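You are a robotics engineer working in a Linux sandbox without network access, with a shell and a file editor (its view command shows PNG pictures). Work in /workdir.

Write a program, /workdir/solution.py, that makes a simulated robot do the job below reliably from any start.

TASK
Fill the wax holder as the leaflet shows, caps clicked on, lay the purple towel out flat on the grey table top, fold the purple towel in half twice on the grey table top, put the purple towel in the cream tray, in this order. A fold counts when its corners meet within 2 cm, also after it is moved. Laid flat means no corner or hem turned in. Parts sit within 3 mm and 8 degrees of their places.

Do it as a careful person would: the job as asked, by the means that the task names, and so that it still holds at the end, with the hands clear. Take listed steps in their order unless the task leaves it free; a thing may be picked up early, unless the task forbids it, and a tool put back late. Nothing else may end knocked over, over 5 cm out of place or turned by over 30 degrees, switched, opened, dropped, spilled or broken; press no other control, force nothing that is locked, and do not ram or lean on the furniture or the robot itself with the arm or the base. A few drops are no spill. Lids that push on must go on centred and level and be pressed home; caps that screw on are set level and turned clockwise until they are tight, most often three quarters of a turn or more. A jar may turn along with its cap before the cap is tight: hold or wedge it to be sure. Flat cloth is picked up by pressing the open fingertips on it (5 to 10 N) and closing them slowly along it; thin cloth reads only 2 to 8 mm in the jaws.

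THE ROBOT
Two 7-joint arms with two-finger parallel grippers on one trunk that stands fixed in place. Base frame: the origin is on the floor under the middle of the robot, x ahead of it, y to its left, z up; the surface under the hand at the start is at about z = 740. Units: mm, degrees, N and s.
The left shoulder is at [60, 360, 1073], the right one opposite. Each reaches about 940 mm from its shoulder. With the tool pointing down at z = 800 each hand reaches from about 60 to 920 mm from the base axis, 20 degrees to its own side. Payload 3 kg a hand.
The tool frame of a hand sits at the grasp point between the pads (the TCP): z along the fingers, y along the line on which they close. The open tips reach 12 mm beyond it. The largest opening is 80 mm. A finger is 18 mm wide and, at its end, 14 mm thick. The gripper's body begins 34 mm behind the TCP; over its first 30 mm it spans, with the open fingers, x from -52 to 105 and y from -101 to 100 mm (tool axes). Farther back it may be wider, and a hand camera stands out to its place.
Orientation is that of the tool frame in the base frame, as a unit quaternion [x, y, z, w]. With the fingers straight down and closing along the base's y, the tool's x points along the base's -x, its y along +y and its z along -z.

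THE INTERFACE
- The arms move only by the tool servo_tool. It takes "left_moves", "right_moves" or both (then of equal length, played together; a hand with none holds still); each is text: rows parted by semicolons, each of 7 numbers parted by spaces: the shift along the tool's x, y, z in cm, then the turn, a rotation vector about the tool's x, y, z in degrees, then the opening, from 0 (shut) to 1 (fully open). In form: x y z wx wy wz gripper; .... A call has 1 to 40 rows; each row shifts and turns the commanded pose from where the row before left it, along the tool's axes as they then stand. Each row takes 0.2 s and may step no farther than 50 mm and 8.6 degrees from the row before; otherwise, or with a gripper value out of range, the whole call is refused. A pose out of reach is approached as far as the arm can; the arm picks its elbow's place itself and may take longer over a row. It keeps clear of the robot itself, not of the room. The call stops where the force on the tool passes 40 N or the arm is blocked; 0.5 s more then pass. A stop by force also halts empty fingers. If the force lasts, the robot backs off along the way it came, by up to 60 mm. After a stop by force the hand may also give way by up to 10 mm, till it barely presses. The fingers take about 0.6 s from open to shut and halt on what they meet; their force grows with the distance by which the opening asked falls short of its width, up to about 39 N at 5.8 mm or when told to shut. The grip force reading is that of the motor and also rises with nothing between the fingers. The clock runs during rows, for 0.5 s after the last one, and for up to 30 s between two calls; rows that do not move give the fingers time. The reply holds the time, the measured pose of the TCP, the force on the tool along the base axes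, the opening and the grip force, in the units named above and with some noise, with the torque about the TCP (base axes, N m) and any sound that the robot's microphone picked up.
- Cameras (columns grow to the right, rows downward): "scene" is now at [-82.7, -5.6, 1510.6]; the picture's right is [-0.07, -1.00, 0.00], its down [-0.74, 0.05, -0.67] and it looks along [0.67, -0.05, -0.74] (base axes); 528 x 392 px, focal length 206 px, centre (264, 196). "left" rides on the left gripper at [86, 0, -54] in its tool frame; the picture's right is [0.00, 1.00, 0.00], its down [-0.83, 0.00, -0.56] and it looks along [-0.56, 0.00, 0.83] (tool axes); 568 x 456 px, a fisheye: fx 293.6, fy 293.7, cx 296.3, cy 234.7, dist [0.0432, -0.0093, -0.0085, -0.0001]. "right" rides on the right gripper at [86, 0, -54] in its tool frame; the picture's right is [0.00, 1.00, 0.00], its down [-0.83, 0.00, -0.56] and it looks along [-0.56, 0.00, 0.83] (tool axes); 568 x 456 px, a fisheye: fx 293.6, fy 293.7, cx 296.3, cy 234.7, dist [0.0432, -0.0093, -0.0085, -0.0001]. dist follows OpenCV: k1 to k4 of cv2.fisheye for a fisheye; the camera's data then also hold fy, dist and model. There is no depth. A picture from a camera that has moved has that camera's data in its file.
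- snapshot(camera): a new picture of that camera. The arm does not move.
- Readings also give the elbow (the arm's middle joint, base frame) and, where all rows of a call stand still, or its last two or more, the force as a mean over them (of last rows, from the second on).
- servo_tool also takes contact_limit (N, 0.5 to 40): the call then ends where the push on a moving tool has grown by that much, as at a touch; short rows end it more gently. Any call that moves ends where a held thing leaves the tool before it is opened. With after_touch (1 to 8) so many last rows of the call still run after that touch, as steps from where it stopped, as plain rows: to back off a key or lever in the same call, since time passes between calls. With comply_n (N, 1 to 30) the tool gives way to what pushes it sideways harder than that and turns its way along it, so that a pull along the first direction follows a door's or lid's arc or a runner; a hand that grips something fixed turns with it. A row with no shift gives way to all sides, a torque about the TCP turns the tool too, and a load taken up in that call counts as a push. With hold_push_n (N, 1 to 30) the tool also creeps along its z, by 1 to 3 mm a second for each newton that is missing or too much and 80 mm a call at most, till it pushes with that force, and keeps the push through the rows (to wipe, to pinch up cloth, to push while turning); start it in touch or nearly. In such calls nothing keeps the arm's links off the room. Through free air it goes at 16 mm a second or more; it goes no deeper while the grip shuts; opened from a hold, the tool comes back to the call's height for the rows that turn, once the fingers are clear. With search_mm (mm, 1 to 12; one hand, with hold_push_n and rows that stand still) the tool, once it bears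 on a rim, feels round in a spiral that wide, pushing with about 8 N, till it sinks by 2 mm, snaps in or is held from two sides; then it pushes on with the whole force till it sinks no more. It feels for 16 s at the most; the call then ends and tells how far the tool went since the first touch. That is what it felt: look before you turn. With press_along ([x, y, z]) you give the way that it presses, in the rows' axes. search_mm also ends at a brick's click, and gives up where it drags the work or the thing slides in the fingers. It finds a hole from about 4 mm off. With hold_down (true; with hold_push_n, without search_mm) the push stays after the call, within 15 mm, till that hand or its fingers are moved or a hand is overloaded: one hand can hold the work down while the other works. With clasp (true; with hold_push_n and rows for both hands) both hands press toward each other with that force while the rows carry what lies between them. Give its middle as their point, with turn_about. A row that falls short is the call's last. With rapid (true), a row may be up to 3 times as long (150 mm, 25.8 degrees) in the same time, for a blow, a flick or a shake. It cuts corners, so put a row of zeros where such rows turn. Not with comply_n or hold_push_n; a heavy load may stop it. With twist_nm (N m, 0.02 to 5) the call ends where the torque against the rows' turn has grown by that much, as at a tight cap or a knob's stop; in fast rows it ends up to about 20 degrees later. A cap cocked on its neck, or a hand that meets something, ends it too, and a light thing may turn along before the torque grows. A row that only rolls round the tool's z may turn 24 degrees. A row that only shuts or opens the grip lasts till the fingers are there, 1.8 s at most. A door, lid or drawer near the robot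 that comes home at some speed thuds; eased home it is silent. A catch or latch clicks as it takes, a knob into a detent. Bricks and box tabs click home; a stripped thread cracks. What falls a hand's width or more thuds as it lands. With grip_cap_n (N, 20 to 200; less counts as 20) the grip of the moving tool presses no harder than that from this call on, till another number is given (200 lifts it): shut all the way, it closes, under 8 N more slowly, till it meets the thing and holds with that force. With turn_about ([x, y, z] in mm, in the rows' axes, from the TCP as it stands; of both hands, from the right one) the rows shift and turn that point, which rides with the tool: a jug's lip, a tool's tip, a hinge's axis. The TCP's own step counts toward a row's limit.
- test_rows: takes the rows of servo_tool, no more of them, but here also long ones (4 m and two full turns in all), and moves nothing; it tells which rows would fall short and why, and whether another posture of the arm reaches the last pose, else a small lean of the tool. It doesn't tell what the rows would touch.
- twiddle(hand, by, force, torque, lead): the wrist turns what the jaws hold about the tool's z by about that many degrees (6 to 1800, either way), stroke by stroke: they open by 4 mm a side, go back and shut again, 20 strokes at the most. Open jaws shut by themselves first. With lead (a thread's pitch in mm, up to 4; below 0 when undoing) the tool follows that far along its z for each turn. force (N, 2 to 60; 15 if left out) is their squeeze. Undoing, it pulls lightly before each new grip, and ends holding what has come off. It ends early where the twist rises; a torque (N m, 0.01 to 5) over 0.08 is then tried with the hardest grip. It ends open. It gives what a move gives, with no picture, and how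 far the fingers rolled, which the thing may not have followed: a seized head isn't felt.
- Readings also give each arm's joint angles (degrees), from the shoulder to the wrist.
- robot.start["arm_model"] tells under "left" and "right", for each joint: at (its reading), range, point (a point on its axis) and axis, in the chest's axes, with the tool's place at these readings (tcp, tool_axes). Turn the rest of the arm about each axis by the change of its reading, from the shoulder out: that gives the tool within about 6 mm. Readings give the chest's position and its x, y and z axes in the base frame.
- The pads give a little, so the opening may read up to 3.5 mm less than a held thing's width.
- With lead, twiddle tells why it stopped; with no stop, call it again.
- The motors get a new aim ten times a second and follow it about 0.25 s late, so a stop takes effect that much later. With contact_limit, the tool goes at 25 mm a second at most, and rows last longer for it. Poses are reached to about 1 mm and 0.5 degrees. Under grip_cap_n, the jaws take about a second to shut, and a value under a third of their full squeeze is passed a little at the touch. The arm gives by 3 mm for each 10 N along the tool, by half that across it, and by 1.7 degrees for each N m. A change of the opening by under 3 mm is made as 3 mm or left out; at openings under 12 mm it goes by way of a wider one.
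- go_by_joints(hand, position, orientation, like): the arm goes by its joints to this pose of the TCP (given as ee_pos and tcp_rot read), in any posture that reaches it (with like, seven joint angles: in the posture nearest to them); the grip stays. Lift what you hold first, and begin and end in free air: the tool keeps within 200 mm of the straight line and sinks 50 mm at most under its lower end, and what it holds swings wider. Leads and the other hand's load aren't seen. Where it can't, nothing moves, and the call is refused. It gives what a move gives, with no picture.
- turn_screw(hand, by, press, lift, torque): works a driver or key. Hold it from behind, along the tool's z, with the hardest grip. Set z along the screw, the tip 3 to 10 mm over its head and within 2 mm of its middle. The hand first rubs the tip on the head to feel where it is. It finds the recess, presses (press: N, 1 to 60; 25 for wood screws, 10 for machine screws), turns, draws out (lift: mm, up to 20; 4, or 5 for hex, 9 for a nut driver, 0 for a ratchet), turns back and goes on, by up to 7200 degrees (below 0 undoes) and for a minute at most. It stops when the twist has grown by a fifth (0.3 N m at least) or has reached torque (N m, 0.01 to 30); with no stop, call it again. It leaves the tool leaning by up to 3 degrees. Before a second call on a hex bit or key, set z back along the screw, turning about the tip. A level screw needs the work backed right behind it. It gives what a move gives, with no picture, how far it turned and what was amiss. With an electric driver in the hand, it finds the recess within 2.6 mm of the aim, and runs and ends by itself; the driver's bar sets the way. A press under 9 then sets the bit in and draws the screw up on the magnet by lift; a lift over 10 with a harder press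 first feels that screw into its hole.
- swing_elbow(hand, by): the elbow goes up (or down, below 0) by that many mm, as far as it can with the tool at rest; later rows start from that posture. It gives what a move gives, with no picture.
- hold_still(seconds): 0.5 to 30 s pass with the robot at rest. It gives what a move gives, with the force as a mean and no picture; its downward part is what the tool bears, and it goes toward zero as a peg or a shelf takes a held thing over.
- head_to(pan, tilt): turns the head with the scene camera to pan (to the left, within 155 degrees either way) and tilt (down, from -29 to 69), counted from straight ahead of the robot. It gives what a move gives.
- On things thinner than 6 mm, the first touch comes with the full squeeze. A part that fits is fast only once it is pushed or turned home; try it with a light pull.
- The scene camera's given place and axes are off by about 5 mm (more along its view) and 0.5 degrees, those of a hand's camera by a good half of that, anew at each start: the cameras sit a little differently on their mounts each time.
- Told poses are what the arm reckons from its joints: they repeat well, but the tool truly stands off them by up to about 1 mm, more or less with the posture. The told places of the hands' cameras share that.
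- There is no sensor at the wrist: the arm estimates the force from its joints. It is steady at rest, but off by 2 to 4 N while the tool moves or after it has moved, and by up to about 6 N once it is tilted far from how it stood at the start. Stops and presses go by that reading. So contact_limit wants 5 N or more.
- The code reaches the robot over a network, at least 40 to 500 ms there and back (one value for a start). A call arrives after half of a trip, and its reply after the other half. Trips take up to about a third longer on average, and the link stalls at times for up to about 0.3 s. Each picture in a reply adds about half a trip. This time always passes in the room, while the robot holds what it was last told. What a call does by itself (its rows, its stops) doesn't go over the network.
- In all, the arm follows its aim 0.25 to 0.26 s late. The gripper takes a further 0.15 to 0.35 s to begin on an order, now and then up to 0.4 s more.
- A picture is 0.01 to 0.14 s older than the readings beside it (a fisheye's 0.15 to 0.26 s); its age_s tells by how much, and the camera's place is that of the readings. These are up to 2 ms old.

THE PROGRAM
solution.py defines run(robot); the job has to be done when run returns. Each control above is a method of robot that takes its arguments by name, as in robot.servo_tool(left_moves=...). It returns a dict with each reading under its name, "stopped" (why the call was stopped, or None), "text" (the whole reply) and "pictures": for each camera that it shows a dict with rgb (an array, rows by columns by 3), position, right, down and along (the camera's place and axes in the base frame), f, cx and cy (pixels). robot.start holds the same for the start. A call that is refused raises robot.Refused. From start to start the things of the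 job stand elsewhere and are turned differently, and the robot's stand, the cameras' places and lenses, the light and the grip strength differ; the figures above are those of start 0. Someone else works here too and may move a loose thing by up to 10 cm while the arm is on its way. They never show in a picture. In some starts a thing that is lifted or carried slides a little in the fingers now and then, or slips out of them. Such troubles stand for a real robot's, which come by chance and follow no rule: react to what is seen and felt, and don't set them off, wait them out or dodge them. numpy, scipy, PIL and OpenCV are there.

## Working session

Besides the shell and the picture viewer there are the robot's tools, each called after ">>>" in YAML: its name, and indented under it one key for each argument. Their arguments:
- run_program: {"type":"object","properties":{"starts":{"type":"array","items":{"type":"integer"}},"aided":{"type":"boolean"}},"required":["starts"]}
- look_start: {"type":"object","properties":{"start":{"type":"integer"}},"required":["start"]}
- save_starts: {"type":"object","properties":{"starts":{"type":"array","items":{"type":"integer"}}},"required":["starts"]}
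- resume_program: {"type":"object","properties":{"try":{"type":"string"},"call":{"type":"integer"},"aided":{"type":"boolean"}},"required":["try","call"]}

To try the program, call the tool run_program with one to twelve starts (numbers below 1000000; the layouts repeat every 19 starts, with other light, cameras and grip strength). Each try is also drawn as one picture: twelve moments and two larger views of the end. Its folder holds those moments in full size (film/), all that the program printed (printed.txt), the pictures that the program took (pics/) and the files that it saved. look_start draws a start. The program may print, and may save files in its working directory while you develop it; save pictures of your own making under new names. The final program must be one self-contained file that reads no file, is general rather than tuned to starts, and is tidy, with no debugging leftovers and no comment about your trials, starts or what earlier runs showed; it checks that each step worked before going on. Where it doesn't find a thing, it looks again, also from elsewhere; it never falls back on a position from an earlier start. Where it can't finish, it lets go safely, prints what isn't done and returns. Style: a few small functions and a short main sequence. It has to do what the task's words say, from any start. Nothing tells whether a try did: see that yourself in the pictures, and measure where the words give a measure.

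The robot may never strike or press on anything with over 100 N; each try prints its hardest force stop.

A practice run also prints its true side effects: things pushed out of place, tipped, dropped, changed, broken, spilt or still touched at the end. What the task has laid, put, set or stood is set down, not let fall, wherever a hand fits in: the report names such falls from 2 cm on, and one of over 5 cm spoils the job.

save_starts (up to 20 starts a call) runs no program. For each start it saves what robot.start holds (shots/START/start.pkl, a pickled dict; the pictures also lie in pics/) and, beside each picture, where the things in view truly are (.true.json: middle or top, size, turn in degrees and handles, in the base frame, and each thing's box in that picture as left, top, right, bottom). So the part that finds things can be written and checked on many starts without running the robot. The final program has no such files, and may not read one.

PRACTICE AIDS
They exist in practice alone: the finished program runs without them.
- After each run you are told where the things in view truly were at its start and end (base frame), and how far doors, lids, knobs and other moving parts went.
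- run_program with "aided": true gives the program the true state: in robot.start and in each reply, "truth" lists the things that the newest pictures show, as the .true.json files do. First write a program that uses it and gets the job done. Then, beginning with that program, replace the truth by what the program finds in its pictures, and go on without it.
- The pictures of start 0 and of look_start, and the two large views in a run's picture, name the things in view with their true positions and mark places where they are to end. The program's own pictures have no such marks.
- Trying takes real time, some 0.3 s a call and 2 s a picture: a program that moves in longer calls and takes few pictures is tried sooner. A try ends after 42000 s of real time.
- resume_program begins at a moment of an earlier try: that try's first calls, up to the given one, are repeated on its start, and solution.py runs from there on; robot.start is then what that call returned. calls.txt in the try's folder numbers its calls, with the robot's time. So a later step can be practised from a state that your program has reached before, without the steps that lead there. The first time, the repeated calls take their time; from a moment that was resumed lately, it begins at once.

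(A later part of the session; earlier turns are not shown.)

```bash
cd /workdir && cat src/a_core.py src/b_things.py
```

```text
"""Fill the wax holder, then lay the towel flat, fold it twice and put it in the tray.

Lengths are in mm and angles in degrees, in the robot's base frame.
"""
from collections import namedtuple
from functools import lru_cache
from itertools import product

import cv2
import numpy as np
from scipy import ndimage
from scipy.spatial import cKDTree
from scipy.spatial.transform import Rotation

TABLE = 740.0
ABOVE_PARTS = 884.0
HIGH = 1060.0  # the fingers clear all that stands on the table
UP = np.array([0.0, 0.0, 1.0])
DOWN = Rotation.from_quat([0, 1, 0, 0])
SIDE = {"left": 1, "right": -1}
SHOULDER = {hand: np.array([60.0, 360.0 * side, 1073.0]) for hand, side in SIDE.items()}
PLAIN_POSTURE = [0, 0, 0, 130, 0, 55, 0]


class Failed(Exception):
    """A step that could not be done."""


class Surprise(Exception):
    """Something is not as it was last seen; a fresh look may put it right."""


# ---------------------------------------------------------------- geometry

def about(axis, angle):
    return Rotation.from_euler(axis, angle, degrees=True)


def facing(yaw=0.0, tilt=0.0, roll=0.0):
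    """Fingers down and turned by yaw; tilt swings them away from the camera, roll to the tool's y."""
    return about("z", yaw) * DOWN * about("y", -tilt) * about("x", -roll)


def unit(v):
    return np.asarray(v, float) / np.linalg.norm(v)


def at(xy, z):
    return np.array([xy[0], xy[1], z], float)


def heading(v):
    return np.degrees(np.arctan2(v[1], v[0]))


def wrap(angle, period=360.0):
    return (angle + period / 2) % period - period / 2


class Pose(namedtuple("Pose", "pos rot")):
    """A frame: where its origin is and how it is turned."""

    def __mul__(self, other):
        return Pose(self.apply(other.pos), self.rot * other.rot)

    def apply(self, points):
        return self.pos + np.asarray(points, float) @ self.rot.as_matrix().T

    def inv(self):
        return Pose(-self.rot.inv().apply(self.pos), self.rot.inv())

    def raised(self, by):
        return Pose(self.pos + by * UP, self.rot)

    def tilt(self):
        return np.degrees(np.arccos(np.clip(self.rot.apply(UP)[2], -1, 1)))


def standing(x, y, yaw=0.0, z=TABLE):
    return Pose(np.array([x, y, z], float), about("z", yaw))


def nudge(change):
    """The frame for a shift in mm and a turn in degrees."""
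    return Pose(np.array(change[:3], float), Rotation.from_rotvec(change[3:], degrees=True))


def lean_and_yaw(hand, pos, rot):
    """Split an orientation into a lean and the yaw that lies within the wrist's range."""
    axis = rot.apply(UP)
    lean = np.cross(-UP, axis)
    lean *= np.arctan2(np.linalg.norm(lean), -axis[2]) / (np.linalg.norm(lean) + 1e-12)
    yaw = heading((Rotation.from_rotvec(-lean) * rot).apply([-1, 0, 0]))
    middle = heading(pos - SHOULDER[hand]) - 45 * SIDE[hand]
    return lean, middle + wrap(yaw - middle)


# ---------------------------------------------------------------- arms

Way = namedtuple("Way", "pos rot opening", defaults=(None, None, None))


def path(hand, start, ways, step, turn):
    """Poses, one for each row, that lead from the start through the ways."""
    poses = [start]
    for way in ways:
        last = poses[-1]
        way = Way(*(old if new is None else new for old, new in zip(last, way)))
        lean, yaw = lean_and_yaw(hand, last.pos, last.rot)
        to_lean, to_yaw = lean_and_yaw(hand, way.pos, way.rot)
        angle = abs(to_yaw - yaw) + np.degrees(np.linalg.norm(to_lean - lean))
        rows = int(np.ceil(max(np.linalg.norm(way.pos - last.pos) / step, angle / turn, 1)))
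        for s in np.arange(1, rows + 1) / rows:
            rot = Rotation.from_rotvec(lean + s * (to_lean - lean)) * facing(yaw + s * (to_yaw - yaw))
            poses.append(Way(last.pos + s * (way.pos - last.pos), rot, way.opening))
    return poses[1:]


class Rig:
    """The robot, with its latest readings and the corrections for its hand cameras."""

    def __init__(self, robot):
        self.robot = robot
        self.now = robot.start
        self.opening = {hand: self.width(hand) for hand in SIDE}
        self.mount = {hand: np.zeros(6) for hand in SIDE}

    def pos(self, hand):
        return np.array(self.now[hand + "_ee_pos"], float)

    def rot(self, hand):
        return Rotation.from_quat(self.now[hand + "_tcp_rot"])

    def width(self, hand):
        return self.now[hand + "_grip_width"]

    def force(self, hand):
        return np.array(self.now[hand + "_contact_force"], float)

    def tool(self, hand):
        return Pose(self.pos(hand), self.rot(hand))

    def heard(self, sound):
        return any(line.startswith("heard") and sound in line for line in self.now["text"].splitlines())

    def wait(self, seconds):
        self.now = self.robot.hold_still(seconds=seconds)

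    def look(self, hand):
        self.wait(0.5)
        picture = self.robot.snapshot(camera=hand)["pictures"][hand]
        return View(picture, self.tool(hand), self.width(hand), self.mount[hand])

    def path(self, hand, ways, step, turn):
        return path(hand, Way(*self.tool(hand), self.opening[hand]), ways, step, turn)

    def rows(self, hand, poses):
        pos, rot, rows = self.pos(hand), self.rot(hand), []
        for pose in poses:
            shift = rot.inv().apply(pose.pos - pos) / 10
            turn = (rot.inv() * pose.rot).as_rotvec(degrees=True)
            rows.append(" ".join("%.4f" % v for v in (*shift, *turn, np.clip(pose.opening / 80, 0, 1))))
            pos, rot = pose.pos, pose.rot
        return "; ".join(rows)

    def move(self, ways, step=40, turn=8, **limits):
        """Play the ways of one or both hands; tell whether all of them were reached."""
        goals = {hand: self.path(hand, ways[hand], step, turn) for hand in ways}
        count = max(map(len, goals.values()))
        for poses in goals.values():
            poses += poses[-1:] * (count - len(poses))
        for first in range(0, count, 40):
            part = {hand: poses[first:first + 40] for hand, poses in goals.items()}
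            self.now = self.robot.servo_tool(
                **{hand + "_moves": self.rows(hand, part[hand]) for hand in part}, **limits)
            self.opening.update({hand: part[hand][-1].opening for hand in part})
            if self.now["stopped"] or not all(self.near(hand, part[hand][-1]) for hand in part):
                return False
        return True

    def near(self, hand, pose):
        off = (self.rot(hand).inv() * pose.rot).magnitude()
        return np.linalg.norm(self.pos(hand) - pose.pos) < 8 and np.degrees(off) < 4

    def stay(self, hands, opening=None, rows=1, **limits):
        """Rows that stand still, to work the jaws or to press."""
        for hand in hands:
            self.opening[hand] = self.opening[hand] if opening is None else opening
        self.now = self.robot.servo_tool(**{
            hand + "_moves": "; ".join(["0 0 0 0 0 0 %.4f" % min(self.opening[hand] / 80, 1)] * rows)
            for hand in hands}, **limits)
        return not self.now["stopped"]

    def can(self, hand, ways):
        """Whether the arm could follow the ways from its present posture."""
        rows = self.rows(hand, self.path(hand, ways, 400, 90))
        try:
            return "fall short" not in self.robot.test_rows(**{hand + "_moves": rows})["text"]
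        except self.robot.Refused:
            return False

    def wound(self, hand):
        """Whether the elbow has wandered far from its plain posture."""
        return abs(self.now[hand + "_joint angles"][2]) > 30

    def unwind(self, hand):
        try:
            self.now = self.robot.go_by_joints(hand=hand, position=self.pos(hand).tolist(), like=PLAIN_POSTURE,
                                               orientation=self.rot(hand).as_quat().tolist())
        except self.robot.Refused:
            pass


# ---------------------------------------------------------------- things

def box(length, width, x=0.0, y=0.0):
    return np.array([[1, 1], [-1, 1], [-1, -1], [1, -1]]) * [length / 2, width / 2] + [x, y]


def disc(diameter, x=0.0, y=0.0):
    angles = np.radians(np.arange(0, 360, 11.25))
    return np.c_[np.cos(angles), np.sin(angles)] * diameter / 2 + [x, y]


def between(start, end, spacing):
    count = int(np.ceil(np.linalg.norm(end - start) / spacing))
    return start + (np.arange(count)[:, None] + 0.5) / count * (end - start)


class Solid:
    """A convex body of one colour, drawn between an outline at its foot and one at its top."""

    def __init__(self, colour, outline, foot, top, taper=(1, 1)):
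        self.colour, self.outline, self.foot, self.top, self.taper = colour, outline, foot, top, taper
        count, middle = len(outline), outline.mean(0)
        low, high = np.c_[outline, [foot] * count], np.c_[middle + (outline - middle) * taper, [top] * count]
        walls = np.cross(np.roll(low, -1, 0) - low, high - low)
        self.normals = np.r_[walls / np.linalg.norm(walls, axis=1)[:, None], [-UP, UP]]
        self.offsets = (self.normals * np.r_[low, low[:1], high[:1]]).sum(1)
        self.corners = np.r_[low, high]
        edges = [edge for i in range(count) for edge in (
            (low[i - 1], low[i], (i - 1) % count, count), (high[i - 1], high[i], (i - 1) % count, count + 1),
            (low[i], high[i], (i - 1) % count, i))]
        spacing = max(4, np.ptp(outline) / 50)
        marks = [(point, a, b) for start, end, a, b in edges for point in between(start, end, spacing)]
        self.marks = np.array([mark[0] for mark in marks])
        self.faces = np.array([mark[1:] for mark in marks])

    def shifted(self, by):
        return Solid(self.colour, self.outline + by[:2], self.foot + by[2], self.top + by[2], self.taper)

    def depth(self, points):
        """How far the points lie inside."""
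        return (self.offsets - points @ self.normals.T).min(-1)

    def blocks(self, eye, points):
        """Whether the body stands between the eye and each point."""
        rate = (points - eye) @ self.normals.T
        share = (self.offsets - 0.3 - self.normals @ eye) / np.where(abs(rate) < 1e-9, 1e-9, rate)
        return np.where(rate < 0, share, 0).max(1) < np.where(rate > 0, share, 1).min(1).clip(max=1)


class Kind:
    """A sort of thing: its solids, the heights to grip it at and the other ways it may lie."""

    def __init__(self, name, solids, grips=(), falls=()):
        self.name, self.solids, self.grips = name, solids, grips
        self.hollow, self.in_shade = name.endswith("cap"), self
        self.height = max(solid.top for solid in solids)
        self.round = len(solids[0].outline) > 4
        self.spins = range(0, 360, 15 if self.round else 180)
        self.skin = thinned(np.concatenate([np.r_[s.corners, s.marks, faces_of(s)] for s in solids]))
        self.middle = self.height / 2 * UP
        self.rests = [standing(0, 0)] + [self.resting(rot) for rot in falls]

    def resting(self, rot):
        return Pose(at(-rot.apply(self.middle), TABLE - rot.apply(self.skin)[:, 2].min()), rot)


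def faces_of(solid):
    """Points spread over the walls of a solid."""
    low, high = np.split(solid.corners, 2)
    rings = [low + s * (high - low) for s in np.linspace(0, 1, int((solid.top - solid.foot) / 14) + 2)]
    return np.concatenate([between(ring[i - 1], ring[i], 14) for ring in rings for i in range(len(ring))])


def thinned(points):
    return points[np.sort(np.unique(np.round(points / 7), axis=0, return_index=True)[1])]


def cartridge(colour):
    solids = [Solid(colour, box(43.4, 22.6), 0.3, 100), Solid("white", box(39.5, 18), 100, 114),
              Solid(colour, box(34, 11), 114, 120, (1, 0.6))]
    return Kind(colour + " cartridge", solids, (93, 99), (ON_FACE, ON_SIDE))


ON_FACE, ON_SIDE, UPSIDE_DOWN = about("x", 90), about("y", 90), about("x", 180)
HOLES = [box(46.4, 25.4, -36, 32), box(46.4, 25.4, 36, 32), disc(36.4, -36, -26), disc(46.4, 36, -26)]
HOLDER = Kind("holder", [Solid("wood", box(148, 124), 0, 34)] + [Solid("dark", hole, 33, 34) for hole in HOLES])
YELLOW, PINK = cartridge("yellow"), cartridge("pink")
TALC = Kind("talc shaker", [Solid("blue", disc(44), 1.5, 70), Solid("white", disc(37.5), 70, 81)], (60, 66, 83), (ON_FACE,))
OIL = Kind("oil bottle", [Solid("green", disc(33.5), 1.5, 64), Solid(None, disc(33.5), 64, 80, (0.5, 0.5)),
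                          Solid("green", disc(20), 80, 96)], (92,), (ON_FACE,))
TALC_CAP = Kind("talc cap", [Solid("blue", disc(44), 0, 16.5)], (14,), (ON_FACE,))
CAP = Kind("cartridge cap", [Solid("white", box(44, 23), 0, 26)], (16, 19), (ON_FACE, ON_SIDE))
CAP.in_shade = Kind("cartridge cap", [Solid("shaded", box(44, 23), 0, 26)])
TRAY = Kind("tray", [Solid("white", box(275, 235), 0, 28)])
LEAFLET = Kind("leaflet", [Solid("white", box(193, 420), 0, 265, (0.02, 1))])

# The leaflet's steps: each part with its place in the holder's frame.
STEPS = [(YELLOW, (-36, 32, 6)), (PINK, (36, 32, 6)), (TALC, (36, -26, 6)), (OIL, (-36, -26, 6)),
         (TALC_CAP, (36, -26, 76)), (CAP, (-36, 32, 106)), (CAP, (36, 32, 106))]

# The hand as boxes (lowest corner, highest corner) in the tool frame: palm, back, camera, wrist.
BODY = np.array([[[-22, -102, -112], [22, 102, -34]], [[-52, -18, -86], [0, 18, -44]],
                 [[0, -22, -100], [106, 22, -37]], [[-55, -90, -230], [55, 90, -104]]], float)


def fingers(opening):
    half = opening / 2
    one = np.array([[[-9, half, -6], [9, half + 14, 12]], [[-11, half + 4, -34], [11, half + 27, -6]]])
    return np.concatenate([one, np.sort(one * [1, -1, 1], axis=1)])
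```

```bash
cd /workdir && cat src/c_vision.py src/d_plan.py
```

```text
# ---------------------------------------------------------------- seeing

# Middle of the hue, its tolerance and the least saturation.
HUES = {"yellow": (42, 13, 0.62), "wood": (30, 14, 0.33), "pink": (344, 20, 0.25),
        "green": (132, 35, 0.25), "blue": (210, 20, 0.25), "purple": (268, 26, 0.18)}
LIT_FROM_ABOVE = ("white", "dark")
CELL = 4.0
GRID = np.stack(np.meshgrid(np.arange(140, 1200, CELL), np.arange(-700, 800, CELL), indexing="ij"), -1)
LEVELS = (8, 22, 40, 62, 88)
ON_TABLE = np.array([30, 30, 0, 0, 0, 30])
MOUNT_SLACK = np.array([3, 3, 6, 0.3, 0.3, 0.3])


def sample(image, pixels):
    flat = pixels.reshape(-1, pixels.shape[-2], 2).astype(np.float32)
    values = cv2.remap(image, flat, None, cv2.INTER_LINEAR, borderMode=cv2.BORDER_REPLICATE)
    return values.reshape(pixels.shape[:-1] + image.shape[2:])


class View:
    """A picture from a hand's camera; mount is the correction of the camera's told place."""

    def __init__(self, picture, tool, opening, mount):
        self.lens, self.tool, self.mount, self.maps = picture, tool, mount, {}
        axes = np.array([picture["right"], picture["down"], picture["along"]], float)
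        self.told = Pose(np.array(picture["position"], float), Rotation.from_matrix(axes.T))
        self.hand = [Solid(None, box(*(high - low + 2)[:2], *(high + low)[:2] / 2), low[2], high[2] + 1)
                     for low, high in [BODY[0], *fingers(opening + 2)]]
        rgb = picture["rgb"].astype(np.float32)
        soft = cv2.GaussianBlur(rgb, (0, 0), 0.9)
        grey = soft[(np.ptp(soft, axis=2) < 0.14 * soft.max(2)) & (soft.max(2) > 45)]
        cast = np.median(grey / grey.mean(1, keepdims=True), axis=0)
        self.rgb, self.soft, self.level = rgb / cast, soft / cast, np.median(grey)

    def camera(self, change=np.zeros(6)):
        return self.told * nudge(self.mount + change)

    def project(self, points, change=np.zeros(6)):
        local = self.camera(change).inv().apply(points)
        radius = np.hypot(local[..., 0], local[..., 1]) + 1e-9
        angle = np.arctan2(radius, local[..., 2]).clip(max=1.3)
        scale = angle * np.polyval([*self.lens["dist"][::-1], 1], angle ** 2) / radius
        focal, centre = [self.lens["f"], self.lens["fy"]], [self.lens["cx"], self.lens["cy"]]
        return local[..., :2] * scale[..., None] * focal + centre

    def sees(self, points, things=()):
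        """Whether each point is in the picture and hidden neither by the hand nor by the things."""
        pixels, eye = self.project(points), self.camera().pos
        seen = ((pixels > 5) & (pixels < np.array(self.rgb.shape[1::-1]) - 6)).all(1)
        seen &= np.linalg.norm(pixels - [self.lens["cx"], self.lens["cy"]], axis=1) < 1.03 * self.lens["f"]
        for solids, pose in [(self.hand, self.tool)] + [(kind.solids, pose) for kind, pose in things]:
            into = pose.inv()
            for solid in solids:
                seen[seen] = ~solid.blocks(into.apply(eye), into.apply(points[seen]))
        return seen

    def likeness(self, colour):
        """How much each pixel has of a colour: about 0 on the table and 1 on a thing of that colour."""
        if colour not in self.maps:
            low, high = self.soft.min(2), self.soft.max(2)
            if colour in ("dark", "shaded"):
                value = -np.log(high + 8) / 0.45
            elif colour == "grey":
                value = (high - low < 0.1 * high + 2) & (abs(np.log((high + 1) / self.level) + 0.1) < 0.5)
            elif colour == "white":
                around = cv2.medianBlur(high.clip(0, 255).astype(np.uint8), 131)
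                value = (np.log((low + 8) / (np.minimum(around, self.level) + 8)) / 0.45).clip(0)
            else:
                middle, tolerance, least = HUES[colour]
                hue = cv2.cvtColor(self.soft, cv2.COLOR_RGB2HSV)[..., 0]
                value = (2.5 * (1 - abs(wrap(hue - middle)) / tolerance)).clip(0, 1)
                value *= (((high - low) / (high + 4) - least) / 0.2 + 0.5).clip(0, 1)
            self.maps[colour] = value.astype(np.float32)
        return self.maps[colour]

    def level_plane(self, height):
        """Where the grid's points at a height above the table are in the picture, and which are seen."""
        if height not in self.maps:
            points = np.dstack([GRID, np.full(GRID.shape[:2], TABLE + height)])
            seen = self.sees(points[1::3, 1::3].reshape(-1, 3)).reshape(points[1::3, 1::3].shape[:2])
            seen = cv2.resize(seen.astype(np.uint8), GRID.shape[1::-1], interpolation=cv2.INTER_NEAREST)
            self.maps[height] = self.project(points), seen
        return self.maps[height]


def evidence(views, colour, height):
    """The mean likeness that the views give to the grid's points at a height."""
    total, count = 0, 0
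    for view in views:
        pixels, seen = view.level_plane(height)
        total, count = total + seen * sample(view.likeness(colour), pixels).clip(max=1.4), count + seen
    return (total / np.maximum(count, 1.5)).astype(np.float32)


def outline_in(view, solid, pose, things):
    """The marks on a solid's outline that a view shows, and the outward direction at each in the picture."""
    eye = pose.inv().apply(view.camera().pos)
    shown = solid.normals @ eye > solid.offsets
    if solid.colour in LIT_FROM_ABOVE:
        shown &= pose.rot.apply(solid.normals)[:, 2] > 0.3
    first, second = shown[solid.faces].T
    chosen = np.flatnonzero(first != second)
    chosen = chosen[view.sees(pose.apply(solid.marks[chosen]), things)]
    marks, faces = solid.marks[chosen], solid.faces[chosen]
    one, other = solid.normals[faces[:, 0]], solid.normals[faces[:, 1]]
    run = np.cross(one, other) * np.where(first[chosen], 1, -1)[:, None]
    along = view.project(pose.apply(marks + run)) - view.project(pose.apply(marks))
    return marks, along[:, ::-1] * [-1, 1] / np.linalg.norm(along, axis=1)[:, None]


def find_edges(view, colour, pixels, outward, reach):
    """Look along the outward directions for where a colour ends: how far off, and how plainly."""
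    steps = np.arange(-reach - 2.5, reach + 2.6, 0.5)
    line = pixels[:, None] + steps[:, None] * outward[:, None]
    likeness = sample(view.likeness(colour), line)
    drop = (likeness[:, 1:-9] - likeness[:, 9:-1] + likeness[:, 3:-7] - likeness[:, 7:-3]) / 1.7
    drop = abs(drop) if colour == "shaded" else drop
    best = (drop * (1 - 0.4 * (steps[5:-5] / reach) ** 2)).argmax(1)
    index = np.arange(len(best))
    window = sample(view.rgb, line)[index[:, None], best[:, None] + np.arange(11)]
    inside, outside = window[:, :2].mean(1, keepdims=True), window[:, -2:].mean(1, keepdims=True)
    share = ((window - outside) * (inside - outside)).sum(2) / (((inside - outside) ** 2).sum(2) + 1e-6)
    off = steps[best + 5] + (share.sum(1) / 2 - 2.75).clip(-2, 2)
    return off, (drop[index, best] / 0.4 - 0.25).clip(0, 1)


def matches(views, kind, pose, things, reach):
    """For each view and solid: its marks, their outward directions, the edges found and their weights."""
    found = []
    for view, solid in product(views, [solid for solid in kind.solids if solid.colour]):
        marks, outward = outline_in(view, solid, pose, [(kind, pose), *things])
        if len(marks):
            pixels = view.project(pose.apply(marks))
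            off, weight = find_edges(view, solid.colour, pixels, outward, reach)
            found.append((view, marks, outward, pixels + off[:, None] * outward, weight))
    return found


def misses(found, pose, change=np.zeros(6)):
    return np.concatenate([((view.project(pose.apply(marks), change) - edges) * outward).sum(1)
                           for view, marks, outward, edges, _ in found])


Fit = namedtuple("Fit", "pose score seen")


def fit(views, kind, pose, things=(), slack=ON_TABLE, frame=None, reaches=(12, 8, 4, 2), calibrate=False):
    """Draw a thing's pose to the edges in the views, within the slack along and about a frame's axes.

    The score is the share of its visible outline that meets an edge; seen counts the marks on that outline.
    """
    frame = frame or Pose(pose.apply(kind.middle), about("z", 0))
    slack = np.r_[slack, MOUNT_SLACK * calibrate]
    free, state, local = np.flatnonzero(slack), np.zeros(12), frame.inv() * pose

    def moved(by):
        return frame * nudge(by[:6]) * local

    for reach in reaches:
        found = matches(views, kind, moved(state), things, reach)
        if not found:
            return Fit(pose, 0.0, 0)
        plain = np.concatenate([match[-1] for match in found])
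        miss = misses(found, moved(state), state[6:])
        slopes = np.array([misses(found, moved(state + step), (state + step)[6:]) - miss
                           for step in 0.1 * np.eye(12)[free]]).T / 0.1
        step, firmness = np.zeros(len(free)), 1 / slack[free] ** 2
        for spread in reach * np.array([1, 0.5, 0.25, 0.25]):
            weight = plain / (1 + ((miss + slopes @ step) / spread) ** 2) / max(spread, 1.5) ** 2
            step = -np.linalg.solve(slopes.T * weight @ slopes + np.diag(firmness),
                                    slopes.T * weight @ miss + firmness * state[free])
        state[free] += step
    if calibrate:
        views[0].mount += state[6:]
    return Fit(moved(state), np.mean(plain * np.exp(-((miss + slopes @ step) / 1.6) ** 2)), len(plain))


def largest_patch(mask, grid):
    """The outline of the largest patch in a mask, as points of the mask's grid."""
    opened = cv2.morphologyEx(mask.astype(np.uint8), cv2.MORPH_OPEN, np.ones((3, 3)))
    outlines = cv2.findContours(opened, cv2.RETR_EXTERNAL, cv2.CHAIN_APPROX_NONE)[0]
    cells = max(outlines, key=cv2.contourArea, default=np.zeros((1, 1, 2), int))[:, 0]
    return grid[cells[:, 1], cells[:, 0]]


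def table_front(views):
    """The x of the table's near edge."""
    grey = evidence(views, "grey", 0)[:, abs(GRID[0, :, 1] - 200) < 250].mean(1)
    steps = [grey[i:i + 20].mean() / 2 + grey[i:i + 4].mean() - grey[i - 4:i].mean() for i in range(4, 130)]
    return GRID[4 + int(np.argmax(steps)), 0, 0] - CELL / 2


def guesses(views, kind, rest, room, count):
    """The likeliest poses of a thing that rests in a given way, where there is room for it."""
    body = kind.solids[0]
    top = rest.apply(body.corners)[:, 2].max() - TABLE
    heights = [h for h in LEVELS if h < top]
    if body.colour == "white":
        heights = heights[-1:] if top < 50 else heights[:1]
    half = int(np.linalg.norm(rest.apply(kind.skin)[:, :2], axis=1).max() / CELL) + 4
    patch = np.stack(np.mgrid[-half:half + 1, -half:half + 1], -1) * CELL
    layers = [evidence(views, body.colour, h) for h in heights]
    upright = rest.tilt() < 1
    yaws = np.arange(-90, 90, 4 if half > 25 else 15)
    if kind is LEAFLET or kind.round and upright:
        yaws = np.arange(-20, 21, 2) if kind is LEAFLET else [0]
    scores = np.zeros((len(yaws), *GRID.shape[:2]), np.float32)
    for (i, yaw), (height, layer) in product(enumerate(yaws), zip(heights, layers)):
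        points = np.dstack([patch, np.full(patch.shape[:2], TABLE + height)])
        shape = (body.depth((standing(0, 0, yaw, 0) * rest).inv().apply(points)) > 0).astype(np.uint8)
        inner, outer = shape - cv2.erode(shape, np.ones((7, 7))), cv2.dilate(shape, np.ones((7, 7))) - shape
        if kind is LEAFLET:
            inner[half:], outer[half:] = 0, 0
        scores[i] += cv2.filter2D(layer, -1, inner / inner.sum() - outer / outer.sum()) / len(heights)
    best = scores.max(0) * (room > 0.45 * np.ptp(rest.apply(body.corners)[:, :2], axis=0).min())
    peaks = np.argwhere((best == ndimage.maximum_filter(best, 9)) & (best > max(0.08, best.max() / 3)))
    turns = (0, 180) if body.colour == "wood" or not upright else (0,) if len(yaws) != 12 else (0, 30, -30, 90)
    for (i, j), turn in product(sorted(peaks, key=lambda peak: -best[tuple(peak)])[:count], turns):
        yield standing(*GRID[i, j], yaws[scores[:, i, j].argmax()] + turn, 0) * rest


def room_on_table(front, things):
    """For each cell of the grid, how far it is from the table's edges and from the things."""
    area = (abs(GRID[..., 0] - front - 365) < 375).astype(np.uint8)
    for kind, pose in things:
        cells = (pose.apply(kind.skin)[:, 1::-1] - GRID[0, 0, ::-1]) / CELL
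        cv2.fillConvexPoly(area, cv2.convexHull(np.round(cells).astype(np.int32)), 0)
    return ndimage.distance_transform_edt(area) * CELL


def search(views, kind, front, things=(), count=3):
    """The best fit of a thing that lies anywhere on the table, clear of the other things."""
    room = room_on_table(front, things)
    fits = [fit(views, kind, pose, things, reaches=(12, 8, 4))
            for rest in kind.rests for pose in guesses(views, kind, rest, room, count)]
    fits = sorted((found for found in fits if found.seen >= 20), key=lambda found: -found.score)[:4]
    fits = [fit(views, kind, found.pose, things, reaches=(6, 3, 2)) for found in fits]
    return max(fits, key=lambda found: found.score, default=Fit(None, 0.0, 0))


# ---------------------------------------------------------------- planning

Grip = namedtuple("Grip", "cost tool width side")


def corners_of(boxes):
    return np.array([corner for low, high in boxes for corner in product(*zip(low, high))])


def gap(boxes, points):
    """The least distance from the boxes to the points."""
    points = points[(points ** 2).sum(1) < 260 ** 2]
    outside = np.maximum(boxes[:, None, 0] - points, points - boxes[:, None, 1]).clip(0)
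    return np.sqrt((outside ** 2).sum(-1).min(initial=1e4))


def ranked(options):
    return sorted((option for option in options if np.isfinite(option[0])), key=lambda option: option[0])


def strain(hand, tool):
    """How awkward a pose of the tool is for the arm; infinite where it is out of reach."""
    axis, offset = tool.rot.apply(UP), tool.pos - SHOULDER[hand]
    out = unit(offset * [1, 1, 0])
    wrist = offset - 207 * axis - 88 * unit(np.cross(axis, np.cross(UP, out)))
    roll = lean_and_yaw(hand, *tool)[1] - heading(out) + 45 * SIDE[hand]
    cramped = max(0, 250 - wrist @ out)
    if cramped > 80 or np.linalg.norm(wrist) > 716 or abs(roll) > 158:
        return np.inf
    stretched = max(0, np.linalg.norm(wrist) - 680)
    return stretched + cramped / 2 + max(0, abs(roll) + cramped - 120) / 2 + abs(roll) / 50


@lru_cache
def ways_to_hold(kind):
    """Grips in a part's own frame, from its top and, for a cap, from its open end too."""
    found = []
    for side, height, tilt in product((0,) if kind.round else (0, 90), kind.grips, range(-180, 180, 5)):
        if abs(tilt) <= 65 or kind.hollow and abs(tilt) >= 120:
            outline = [solid for solid in kind.solids if solid.foot < height - 8][-1].outline
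            width = np.ptp(outline[:, int(side == 0)])
            tool = Pose((height if abs(tilt) < 90 else kind.height - height) * UP, facing(side, tilt))
            skin = tool.inv().apply(kind.skin)
            if gap(BODY, skin) > 2.5 and gap(fingers(width + 2), skin) > 0.3:
                found.append(Grip(abs(wrap(tilt, 180)) + 1.5 * (height - kind.grips[0]), tool, width, side))
    return found


class Space:
    """The room that a hand has among obstacles, which are given as points."""

    def __init__(self, hand, obstacles):
        self.hand, self.obstacles = hand, obstacles

    def cost(self, tool, opening):
        """The cost of a pose of the hand; infinite where it can't be there."""
        cost = strain(self.hand, tool)
        if np.isinf(cost) or tool.apply(corners_of(fingers(opening)))[:, 2].min() < TABLE + 1:
            return np.inf
        room = min(tool.apply(corners_of(BODY))[:, 2].min() - TABLE,
                   gap(np.concatenate([BODY, fingers(opening)]), tool.inv().apply(self.obstacles)))
        return np.inf if room < 3 else cost + 60 * np.exp(-room / 8)

    def grips(self, kind, pose):
        """For each way to hold a part, the easiest pose of the tool that takes it where it is."""
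        turned = [pose * standing(0, 0, spin, 0) for spin in kind.spins]
        if kind.round and pose.tilt() > 45 and pose.tilt() < 135:
            turned = [one for one in turned if abs(one.rot.apply([0, 1, 0])[2]) < 0.05]
        for grip in ways_to_hold(kind):
            options = []
            for tool in (one * grip.tool for one in turned):
                if tool.tilt() < 119 or abs(tool.rot.apply([0, 1, 0])[2]) > 0.05:
                    continue
                lift = max(0, TABLE + 2.5 - tool.apply(corners_of(fingers(grip.width)))[:, 2].min(),
                           TABLE + 5 - tool.apply(corners_of(BODY))[:, 2].min())
                if lift < (5 if pose.tilt() < 45 else 9):
                    cost = grip.cost + self.cost(tool.raised(lift), grip.width + 14) + 2 * lift
                    options.append(grip._replace(cost=cost, tool=tool.raised(lift)))
            yield from ranked(options)[:1]

    def seatings(self, kind, held, width, seat):
        """Poses of the tool that put a held part on its seat, the easiest first."""
        tools = [seat * standing(0, 0, spin, 0) * held.inv() for spin in kind.spins]
        return ranked((self.cost(tool, width + 8), tool) for tool in tools if tool.tilt() > 110)

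    def set_downs(self, kind, held, width, spots):
        """Poses of the tool that stand a held part on the table, or lay it down if it is held upside down."""
        rest = kind.rests[int(held.tilt() < 90)]
        turns = [rest.rot * about("z", spin) * held.rot.inv() for spin in kind.spins]
        level = min(turns, key=lambda rot: 3 * abs(rot.apply([0, 1, 0])[2]) + rot.apply(UP)[2])
        if abs(level.apply([0, 1, 0])[2]) > 0.15:
            return []
        tilt = np.degrees(np.arctan2(-level.apply([1, 0, 0])[2], -level.apply(UP)[2]))
        depth, _, height = np.ptp((facing(0, tilt) * held.rot).apply(kind.skin), axis=0)
        settles = 0.6 * heading([height, depth]) * kind.hollow  # from this lean a cap drops level by itself
        options = []
        for spot, yaw, lean in product(spots, range(0, 360, 45), {0, settles / 2, settles}):
            tool = Pose(0 * UP, facing(yaw, tilt - lean * np.sign(tilt)))
            points = (tool * held).apply(kind.skin)
            tool = Pose(at(spot - points.mean(0)[:2], TABLE - points[:, 2].min()), tool.rot)
            options.append((self.cost(tool, width + 20) + lean + abs(tilt) / 2, tool))
        return ranked(options)

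    def eased(self, tool):
        """The pose shifted toward or away from the shoulder, to where the arm turns the hand freely."""
        out = (tool.pos - SHOULDER[self.hand]) * [1, 1, 0]
        reach = np.linalg.norm(out)
        return Pose(tool.pos + out * (np.clip(reach, 400, 620) / reach - 1), tool.rot)

    def route(self, start, end, load=None):
        """Ways from one pose to another: up, across above all parts and clear of the obstacles, and down.

        The load is given as points in the tool frame; it is allowed to hang lower than it was gripped.
        """
        boxes = np.array([*BODY, *fingers(80)] + ([] if load is None else [[load.min(0), load.max(0)]]))
        stops = [start, self.eased(start), self.eased(end), end]
        poses = path(self.hand, Way(*start), [Way(*stop) for stop in stops], 25, 12)
        hang = min(pose.rot.apply(corners_of(boxes))[:, 2].min() for pose in poses) - 25 * (load is not None)
        for height in np.arange(max(ABOVE_PARTS - hang, start.pos[2], end.pos[2]), 1250, 15):
            frames = (Pose(at(pose.pos, height), pose.rot) for pose in poses)
            if all(gap(boxes, frame.inv().apply(self.obstacles)) > 10 for frame in frames):
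                break
        return [Way(at(stop.pos, height), stop.rot) for stop in stops] + [Way(*end)]
```

```bash
cd /workdir && cat src/e_holder.py
```

```text
# ---------------------------------------------------------------- the table

# Where the hands look over the table from: x, y, yaw and tilt.
STATIONS = [(540, 330, 0, -15), (720, 380, 0, -10), (680, 200, -90, -15), (700, 300, -170, -20),
            (560, 520, -90, -15), (500, 120, -30, -15), (640, -20, -30, -10), (800, 150, -20, 0)]
Hold = namedtuple("Hold", "hand part pose width side first_seen")


class Part:
    def __init__(self, kind, seat):
        self.kind, self.seat = kind, standing(seat[0], seat[1], 0, seat[2])
        self.pose, self.placed, self.snapped = None, False, not kind.hollow


class Bench:
    """What is known of the things on the table, and the one hand that works among them at a time."""

    def __init__(self, rig):
        self.rig, self.hand = rig, "right"
        self.parts = [Part(*step) for step in STEPS]
        self.front = self.holder = self.leaflet = self.tray = self.hold = None
        self.cloth = np.zeros((0, 3))

    def tool(self):
        return self.rig.tool(self.hand)

    def load(self):
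        """The kind and the pose in the tool frame of what the working hand holds, as a list."""
        return [(self.hold.part.kind, self.hold.pose)] if self.hold and self.hold.hand == self.hand else []

    def things(self, without=()):
        found = [(HOLDER, self.holder), (LEAFLET, self.leaflet), (TRAY, self.tray)]
        for part in self.parts:
            pose = self.holder * part.seat if part.placed else part.pose
            found.append((part.kind, None if part in without else pose))
        return [(kind, pose) for kind, pose in found if pose is not None and kind not in without]

    def in_view(self, without=()):
        """The things that may hide something in a picture, the held part too."""
        return self.things(without) + [(kind, self.tool() * pose) for kind, pose in self.load()]

    def space(self, without=(), hand=None):
        points = [pose.apply(kind.skin) for kind, pose in self.things(without)]
        return Space(hand or self.hand, np.concatenate([self.cloth, *points]))

    def filled_holder(self):
        return Kind("holder", HOLDER.solids + [solid.shifted(part.seat.pos) for part in self.parts if part.placed
                                               for solid in part.kind.solids])

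    def base_of(self, part):
        """The part that a cap goes on."""
        return next((other for other in self.parts[:self.parts.index(part)]
                     if np.allclose(other.seat.pos[:2], part.seat.pos[:2])), None)

    def route_to(self, end):
        return self.space().route(self.tool(), end, *[pose.apply(kind.skin) for kind, pose in self.load()])

    def move(self, ways, **limits):
        arrived = self.rig.move({self.hand: ways}, **{"step": 30, **limits})
        if self.load() and self.rig.width(self.hand) < 5:
            self.hold = None
            self.rig.wait(3)
            raise Surprise("the part slipped out")
        return arrived

    def follow(self, ways, **limits):
        if not self.move(ways, **limits):
            raise Surprise("the hand did not arrive")

    def rise(self):
        self.move([Way(self.tool().pos + 30 * UP)], step=8)
        self.move([Way(at(self.tool().pos, max(self.tool().pos[2], ABOVE_PARTS + 25)))])

    def park(self):
        self.move(self.route_to(Pose(np.array([480.0, 520 * SIDE[self.hand], HIGH]), facing()))[:-1], step=45)
        if not self.load():
            self.rig.unwind(self.hand)

    def use(self, hand):
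        """Give the table to one hand; the other waits at its side."""
        if hand != self.hand:
            self.park()
            self.hand = hand
        if self.rig.wound(hand) and not self.load():
            self.park()

    def look_from(self, tool):
        """A picture from a pose, or from above it where there is no room."""
        ways = self.route_to(tool)[:None if self.space().cost(tool, 80) < 25 else -1]
        self.move([ways[0], ways[1]._replace(opening=None if self.load() else 80), *ways[2:]], step=45)
        return self.rig.look(self.hand)

    def views_from(self, stations, height=HIGH):
        return [self.look_from(Pose(at(place, height), facing(yaw, tilt))) for *place, yaw, tilt in stations]


def calibrated(views, holder, things=(), slack=ON_TABLE):
    """Learn how a camera sits on its hand from its views of the holder; return the holder's pose."""
    for _ in range(3):
        holder, score, _ = fit(views, HOLDER, holder, things, slack, calibrate=True)
    if score > 0.5:
        return holder
    views[0].mount[:] = 0


def calibrate_right(bench):
    for height in (950, 1000, HIGH):
        bench.use("right")
        out = (bench.holder.pos - SHOULDER["right"]) * [1, 1, 0]
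        short = max(150, np.linalg.norm(out) - 700)
        x, y, _ = bench.holder.pos - short * unit(out)
        tilt = heading([height - 720, short + 86]) - 48
        views = bench.views_from([(x, y, heading(out) + turn, tilt) for turn in (-55, 0, 55)], height)
        if calibrated(views, bench.holder, bench.things([HOLDER]), np.zeros(6)):
            return
        survey(bench)
    raise Failed("the right hand's camera does not show the holder")


def find_tray(bench):
    """Find the tray by its light floor."""
    bench.use("right")
    x, views = max(bench.front + 230, 440), []
    for y in (-380, -260, -500):
        views += bench.views_from([(x, y, 0, -25), (x - 40, y + 50, 90, -25)])
        light = evidence(views, "white", 4) * (room_on_table(bench.front, bench.things([TRAY])) > 24)
        outline = largest_patch(light > 0.35 * ndimage.uniform_filter(light, 25).max(), GRID)
        middle, sides, yaw = cv2.minAreaRect(outline.astype(np.float32))
        if np.allclose(sorted(sides), [215, 255], atol=28):
            bench.tray = standing(*middle, wrap(yaw + 90 * (sides[0] < sides[1]), 180))
            return
    raise Failed("the tray can't be found")


def survey(bench, calibrate=False):
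    """Find the holder and all things round it afresh, from more places if one of them is missing."""
    bench.use("left")
    for stations in (STATIONS[:4], STATIONS, STATIONS[3:]):
        views = bench.views_from(stations)
        missing = find_fixtures(bench, views)
        if calibrate and not missing:
            x, y = max(bench.holder.pos[0], 420), bench.holder.pos[1]
            near = bench.views_from([(x, y, -120, -10), (x, y, -10, -10)], ABOVE_PARTS + 15)
            bench.holder = calibrated(views + near, bench.holder)
        missing = missing or ("holder" if bench.holder is None else find_parts(bench, views))
        if not missing:
            return
    raise Failed("the %s can't be found" % missing)


def find_fixtures(bench, views):
    """Find the table's edge, the towel, the leaflet and the holder; name what is missing."""
    bench.front = bench.front or table_front(views)
    bench.cloth = np.concatenate([
        np.insert(GRID[::3, ::3][evidence(views, "purple", height)[::3, ::3] > 0.6], 2, TABLE + height, axis=1)
        for height in LEVELS[:4]])
    leaflet, holder = search(views, LEAFLET, bench.front, count=5), search(views, bench.filled_holder(), bench.front)
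    if leaflet.score > 0.25:
        bench.leaflet = leaflet.pose
    if holder.score > 0.35:
        bench.holder = holder.pose
    return "holder" if holder.score <= 0.35 else "leaflet" if bench.leaflet is None else None


def find_parts(bench, views):
    """Find the loose parts, the tall ones first; name one that is missing."""
    loose = [part for part in bench.parts if not part.placed and not (bench.hold and bench.hold.part is part)]
    for part in loose:
        part.pose = None
    for part in sorted(loose[::-1], key=lambda part: -part.kind.height):
        found = search(views, part.kind, bench.front, bench.things())
        if found.score > (0.55 if part.kind.hollow else 0.4):
            part.pose = found.pose
    if loose and loose[0].pose is None and not bench.hold:
        loose[0].placed = on_its_seat(bench, loose[0], views)
    return next((part.kind.name for part in loose if part.pose is None and not part.placed), None)


def on_its_seat(bench, part, views):
    """Whether the views show the part where it belongs."""
    seat, kind = bench.holder * part.seat, part.kind.in_shade
    found = fit(views, kind, seat, bench.things([part]), slack=[1, 1, 2, 1, 1, 1])
    off = (seat.inv() * found.pose).apply(kind.middle) - kind.middle
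    return found.score > 0.3 and np.linalg.norm(off) < 4


# ---------------------------------------------------------------- the holder

def free_spots(bench, part, hand):
    """A few roomy places on the table within easy reach of the left hand and of the given one."""
    room = room_on_table(bench.front, bench.things([part]))
    room = np.minimum(room, cKDTree(np.r_[bench.cloth[:, :2], [[0, 0]]]).query(GRID)[0])
    awkward = sum(abs(np.linalg.norm(GRID - SHOULDER[one][:2], axis=2) - 560).clip(130) for one in ("left", hand))
    worth = room.clip(max=120) + room / 100 - awkward / 3
    peaks = np.argwhere((worth == ndimage.maximum_filter(worth, 15)) & (room > 45))
    return [GRID[tuple(peak)] for peak in sorted(peaks, key=lambda peak: -worth[tuple(peak)])[:3]]


def best_hand(bench, part):
    """The hand that reaches a part's seat most easily, and at what cost."""
    options = []
    for hand, extra in (("left", 0), ("right", 45)):
        space, seat = bench.space([part, bench.base_of(part)], hand), bench.holder * part.seat
        for grip in ways_to_hold(part.kind):
            if not grip.side and grip.cost + extra < min(options, default=[150])[0]:
                seatings = space.seatings(part.kind, grip.tool.inv(), grip.width, seat)
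                options += [(grip.cost + cost + extra, hand) for cost, _ in seatings[:1]]
    return min(options, default=(np.inf, "left"))


def placings(bench, part, held, width, side, spots, detour):
    """Where the tool can leave a held part: on its seat or, dearer, on the table for a better grip."""
    seats = [] if side else bench.space([part, bench.base_of(part)]).seatings(
        part.kind, held, width, bench.holder * part.seat)
    tables = bench.space([part]).set_downs(part.kind, held, width, spots)
    return [(cost, tool, True) for cost, tool in seats[:3]] + [(cost + detour, tool, False) for cost, tool in tables[:2]]


def choose_grip(bench, part):
    """The easiest grip with which an arm can also go on to put the part down."""
    least, seater = best_hand(bench, part)
    if np.isinf(least):
        raise Failed("the place of the %s can't be reached" % part.kind.name)
    spots = free_spots(bench, part, seater)[:1 if part.pose.tilt() < 45 else 3]
    for hand in sorted(SIDE, key=lambda hand: hand != seater):
        grips, plans = ranked(bench.space([part], hand).grips(part.kind, part.pose)), []
        if grips:
            bench.use(hand)
        for grip in grips:
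            options = placings(bench, part, grip.tool.inv() * part.pose, grip.width, grip.side, spots, least + 110)
            plans += [(grip.cost + cost, grip, tool) for cost, tool, _ in options]
        for _, grip, tool in ranked(plans)[:40]:
            load = (grip.tool.inv() * part.pose).apply(part.kind.skin)
            if bench.rig.can(hand, bench.route_to(grip.tool) + bench.space([part]).route(grip.tool, tool, load)):
                return grip
    raise Failed("the %s can't be reached" % part.kind.name)


def held_pose(view, kind, pose):
    """A gripped part's pose in the tool frame, as the hand's camera sees it."""
    found = fit([view], kind.in_shade, view.tool * pose, slack=[0.5, 0.5, 0.5, 0, 0, 0], reaches=(6, 3, 2))
    return view.tool.inv() * found.pose


def slide_of(view, kind, pose):
    """How far a gripped part has slid from a pose, down or along the fingers, in the tool frame."""
    start = view.tool * pose
    fits = [fit([view], kind.in_shade, frame * nudge([0, 0, by, 0, 0, 0]) * frame.inv() * start,
                slack=[0.1, 0.1, 1, 0, 0, 0], frame=frame, reaches=(4, 2))
            for frame in (Pose(start.pos, DOWN), view.tool) for by in range(0, 31, 3)]
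    best = max(fits, key=lambda found: found.score)
    slide = view.tool.rot.inv().apply(best.pose.pos - start.pos)
    return slide * (best.score > fits[0].score + 0.1 or np.linalg.norm(fits[0].pose.pos - best.pose.pos) < 2)


def pick_up(bench, part):
    grip = choose_grip(bench, part)
    rig, hand, kind = bench.rig, bench.hand, part.kind
    top = part.pose.apply(kind.skin)[:, 2].max()
    ways = bench.route_to(grip.tool.raised(top + 30 - grip.tool.pos[2]))
    bench.follow([ways[0], ways[1]._replace(opening=grip.width + 14), *ways[2:]])
    turnable = not kind.round or 45 < part.pose.tilt() < 135
    found = fit([rig.look(hand)], kind, part.pose, bench.things([part]), slack=[5, 5, 0, 0, 0, 5 * turnable])
    if found.score < 0.3 or np.linalg.norm(found.pose.pos - part.pose.pos) > 8:
        raise Surprise("the %s is not where it was" % kind.name)
    aim = found.pose * part.pose.inv() * grip.tool
    bench.follow([Way(at(aim.pos, rig.pos(hand)[2]), aim.rot), Way(aim.pos)], contact_limit=8)
    rig.stay([hand], 0)
    if abs(rig.width(hand) - grip.width) > 4:
        rig.stay([hand], grip.width + 14)
        raise Surprise("the %s is not in the jaws" % kind.name)
    view = rig.look(hand)
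    off = aim.inv() * view.tool
    held = (aim * nudge(np.r_[off.pos, off.rot.as_rotvec(degrees=True)] * [1, 0, 1, 0, 1, 0])).inv() * found.pose
    bench.hold = Hold(hand, part, held, grip.width, grip.side, held_pose(view, kind, held))
    part.pose = None


def note_sliding(bench, view):
    hold = bench.hold
    slide = slide_of(view, hold.part.kind, hold.first_seen)
    if np.linalg.norm(slide) > 2:
        shift = Pose(slide, Rotation.identity())
        bench.hold = hold._replace(pose=shift * hold.pose, first_seen=shift * hold.first_seen)


def let_go(bench, room):
    bench.rig.stay([bench.hand], bench.hold.width + room)
    bench.hold = None
    bench.rise()


def set_on_table(bench, tool):
    bench.follow(bench.route_to(tool.raised(25)))
    bench.move([Way(*tool.raised(-5))], step=3, contact_limit=6)
    let_go(bench, 20)


def seen_seat(bench, part, view):
    """Where the part is to go, from a close view of the holder and, for a cap, of the part below it."""
    found = fit([view], HOLDER, bench.holder, bench.in_view([HOLDER]), slack=[5, 5, 0, 0, 0, 3])
    if found.score < 0.4 or np.linalg.norm(found.pose.pos - bench.holder.pos) > 10:
        raise Surprise("the holder is not where it was")
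    bench.holder, base = found.pose, bench.base_of(part)
    if not base:
        return bench.holder * part.seat
    below = fit([view], base.kind, bench.holder * base.seat, bench.in_view([base]),
                slack=[0.3, 0.3, 0, 0, 0, 0.5], reaches=(4, 2))
    return below.pose * base.seat.inv() * part.seat


def aim_at(seat, hold, tool):
    """The pose of the tool, turned as little as may be, that puts the held part on the seat."""
    spin = heading((seat.inv() * tool * hold.pose).rot.apply([1, 0, 0]))
    return seat * standing(0, 0, spin if hold.part.kind.round else spin - wrap(spin, 180), 0) * hold.pose.inv()


def lower_in(bench, part, tool):
    """Lower the held part onto its seat, trying a little aside where it meets a rim."""
    rig, base = bench.rig, bench.base_of(part)
    rim = (base.seat.pos[2] + base.kind.height if base else HOLDER.height) - part.seat.pos[2]
    for aside in ((0, 0), (0, 0), (1.6, 0), (-1.6, 0), (0, 1.6), (0, -1.6), (3.2, 0), (-3.2, 0)):
        bench.follow([Way(*tool.raised(rim + 6))], step=15)
        tool = aim_at(seen_seat(bench, part, rig.look(bench.hand)), bench.hold, tool)
        aim = Pose(tool.pos + about("z", heading(tool.rot.apply([1, 0, 0]))).apply([*aside, 0]), tool.rot)
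        bench.follow([Way(*aim.raised(rim + 4))])
        bench.move([Way(*aim.raised(-2))], step=3, contact_limit=9)
        if bench.tool().pos[2] < tool.pos[2] + (rim - 4 if base else 8):
            return
        bench.move([Way(at(bench.tool().pos, tool.pos[2] + rim + 35))], step=10)
        note_sliding(bench, rig.look(bench.hand))
        tool = aim_at(bench.holder * part.seat, bench.hold, tool)
    raise Surprise("the %s does not go in" % part.kind.name)


def press(bench, force):
    """Press straight down; tell whether a cap snapped home."""
    snapped = bench.rig.heard("snap")
    bench.rig.stay([bench.hand], rows=8, hold_push_n=force, press_along=bench.tool().rot.inv().apply(-UP).tolist())
    return snapped or bench.rig.heard("snap")


def put_down(bench):
    """Put the held part on its seat or, where this grip does not allow that, on the table."""
    hand, part, held, width, side, _ = bench.hold
    bench.use(hand)
    least, seater = best_hand(bench, part)
    options = ranked(placings(bench, part, held, width, side, free_spots(bench, part, seater), min(least, 150) + 110))
    tool, seated = next(((tool, seated) for _, tool, seated in options if bench.rig.can(hand, bench.route_to(tool))),
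                        (None, False))
    if tool is None:
        raise Failed("there is no place for the %s" % part.kind.name)
    bench.follow(bench.route_to(tool)[:-1])
    view = bench.rig.look(hand)
    note_sliding(bench, view)
    if not seated:
        set_on_table(bench, (tool * held * bench.hold.pose.inv()))
        return survey(bench)
    lower_in(bench, part, aim_at(seen_seat(bench, part, view), bench.hold, tool))
    part.snapped = part.snapped or press(bench, 26)
    let_go(bench, 8)
    part.placed = on_its_seat(bench, part, [bench.rig.look(hand)]) or not part.snapped
    if not part.placed:
        raise Surprise("the %s does not sit right" % part.kind.name)


def press_cap_home(bench, part):
    """Press a cap that sits loose with the shut fingertips, till it snaps or is felt to be home."""
    bench.use(best_hand(bench, part)[1])
    seat = bench.holder * part.seat
    tips = Pose((part.kind.height + 12) * UP, facing())
    for _, tool in bench.space([part, bench.base_of(part)]).seatings(part.kind, tips.inv(), 0, seat)[:1]:
        ways = bench.route_to(tool.raised(30))
        bench.follow([ways[0], ways[1]._replace(opening=0), *ways[2:]])
        bench.move([Way(*tool.raised(-4))], step=3, contact_limit=6)
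        part.snapped = press(bench, 30)
        bench.rise()
    part.placed = on_its_seat(bench, part, [bench.look_from(bench.tool())])
    if not part.placed:
        raise Surprise("the %s does not sit right" % part.kind.name)


def fill_holder(bench):
    for part in bench.parts:
        lost = False
        for _ in range(12):
            try:
                if lost:
                    lost = survey(bench)
                if not part.placed:
                    if not bench.hold:
                        pick_up(bench, part)
                    put_down(bench)
                if part.placed and not part.snapped:
                    press_cap_home(bench, part)
            except Surprise as surprise:
                print("looking again:", surprise)
                lost = True
            if part.placed and part.snapped:
                break
        else:
            raise Failed("the %s is not in its place" % part.kind.name)
```

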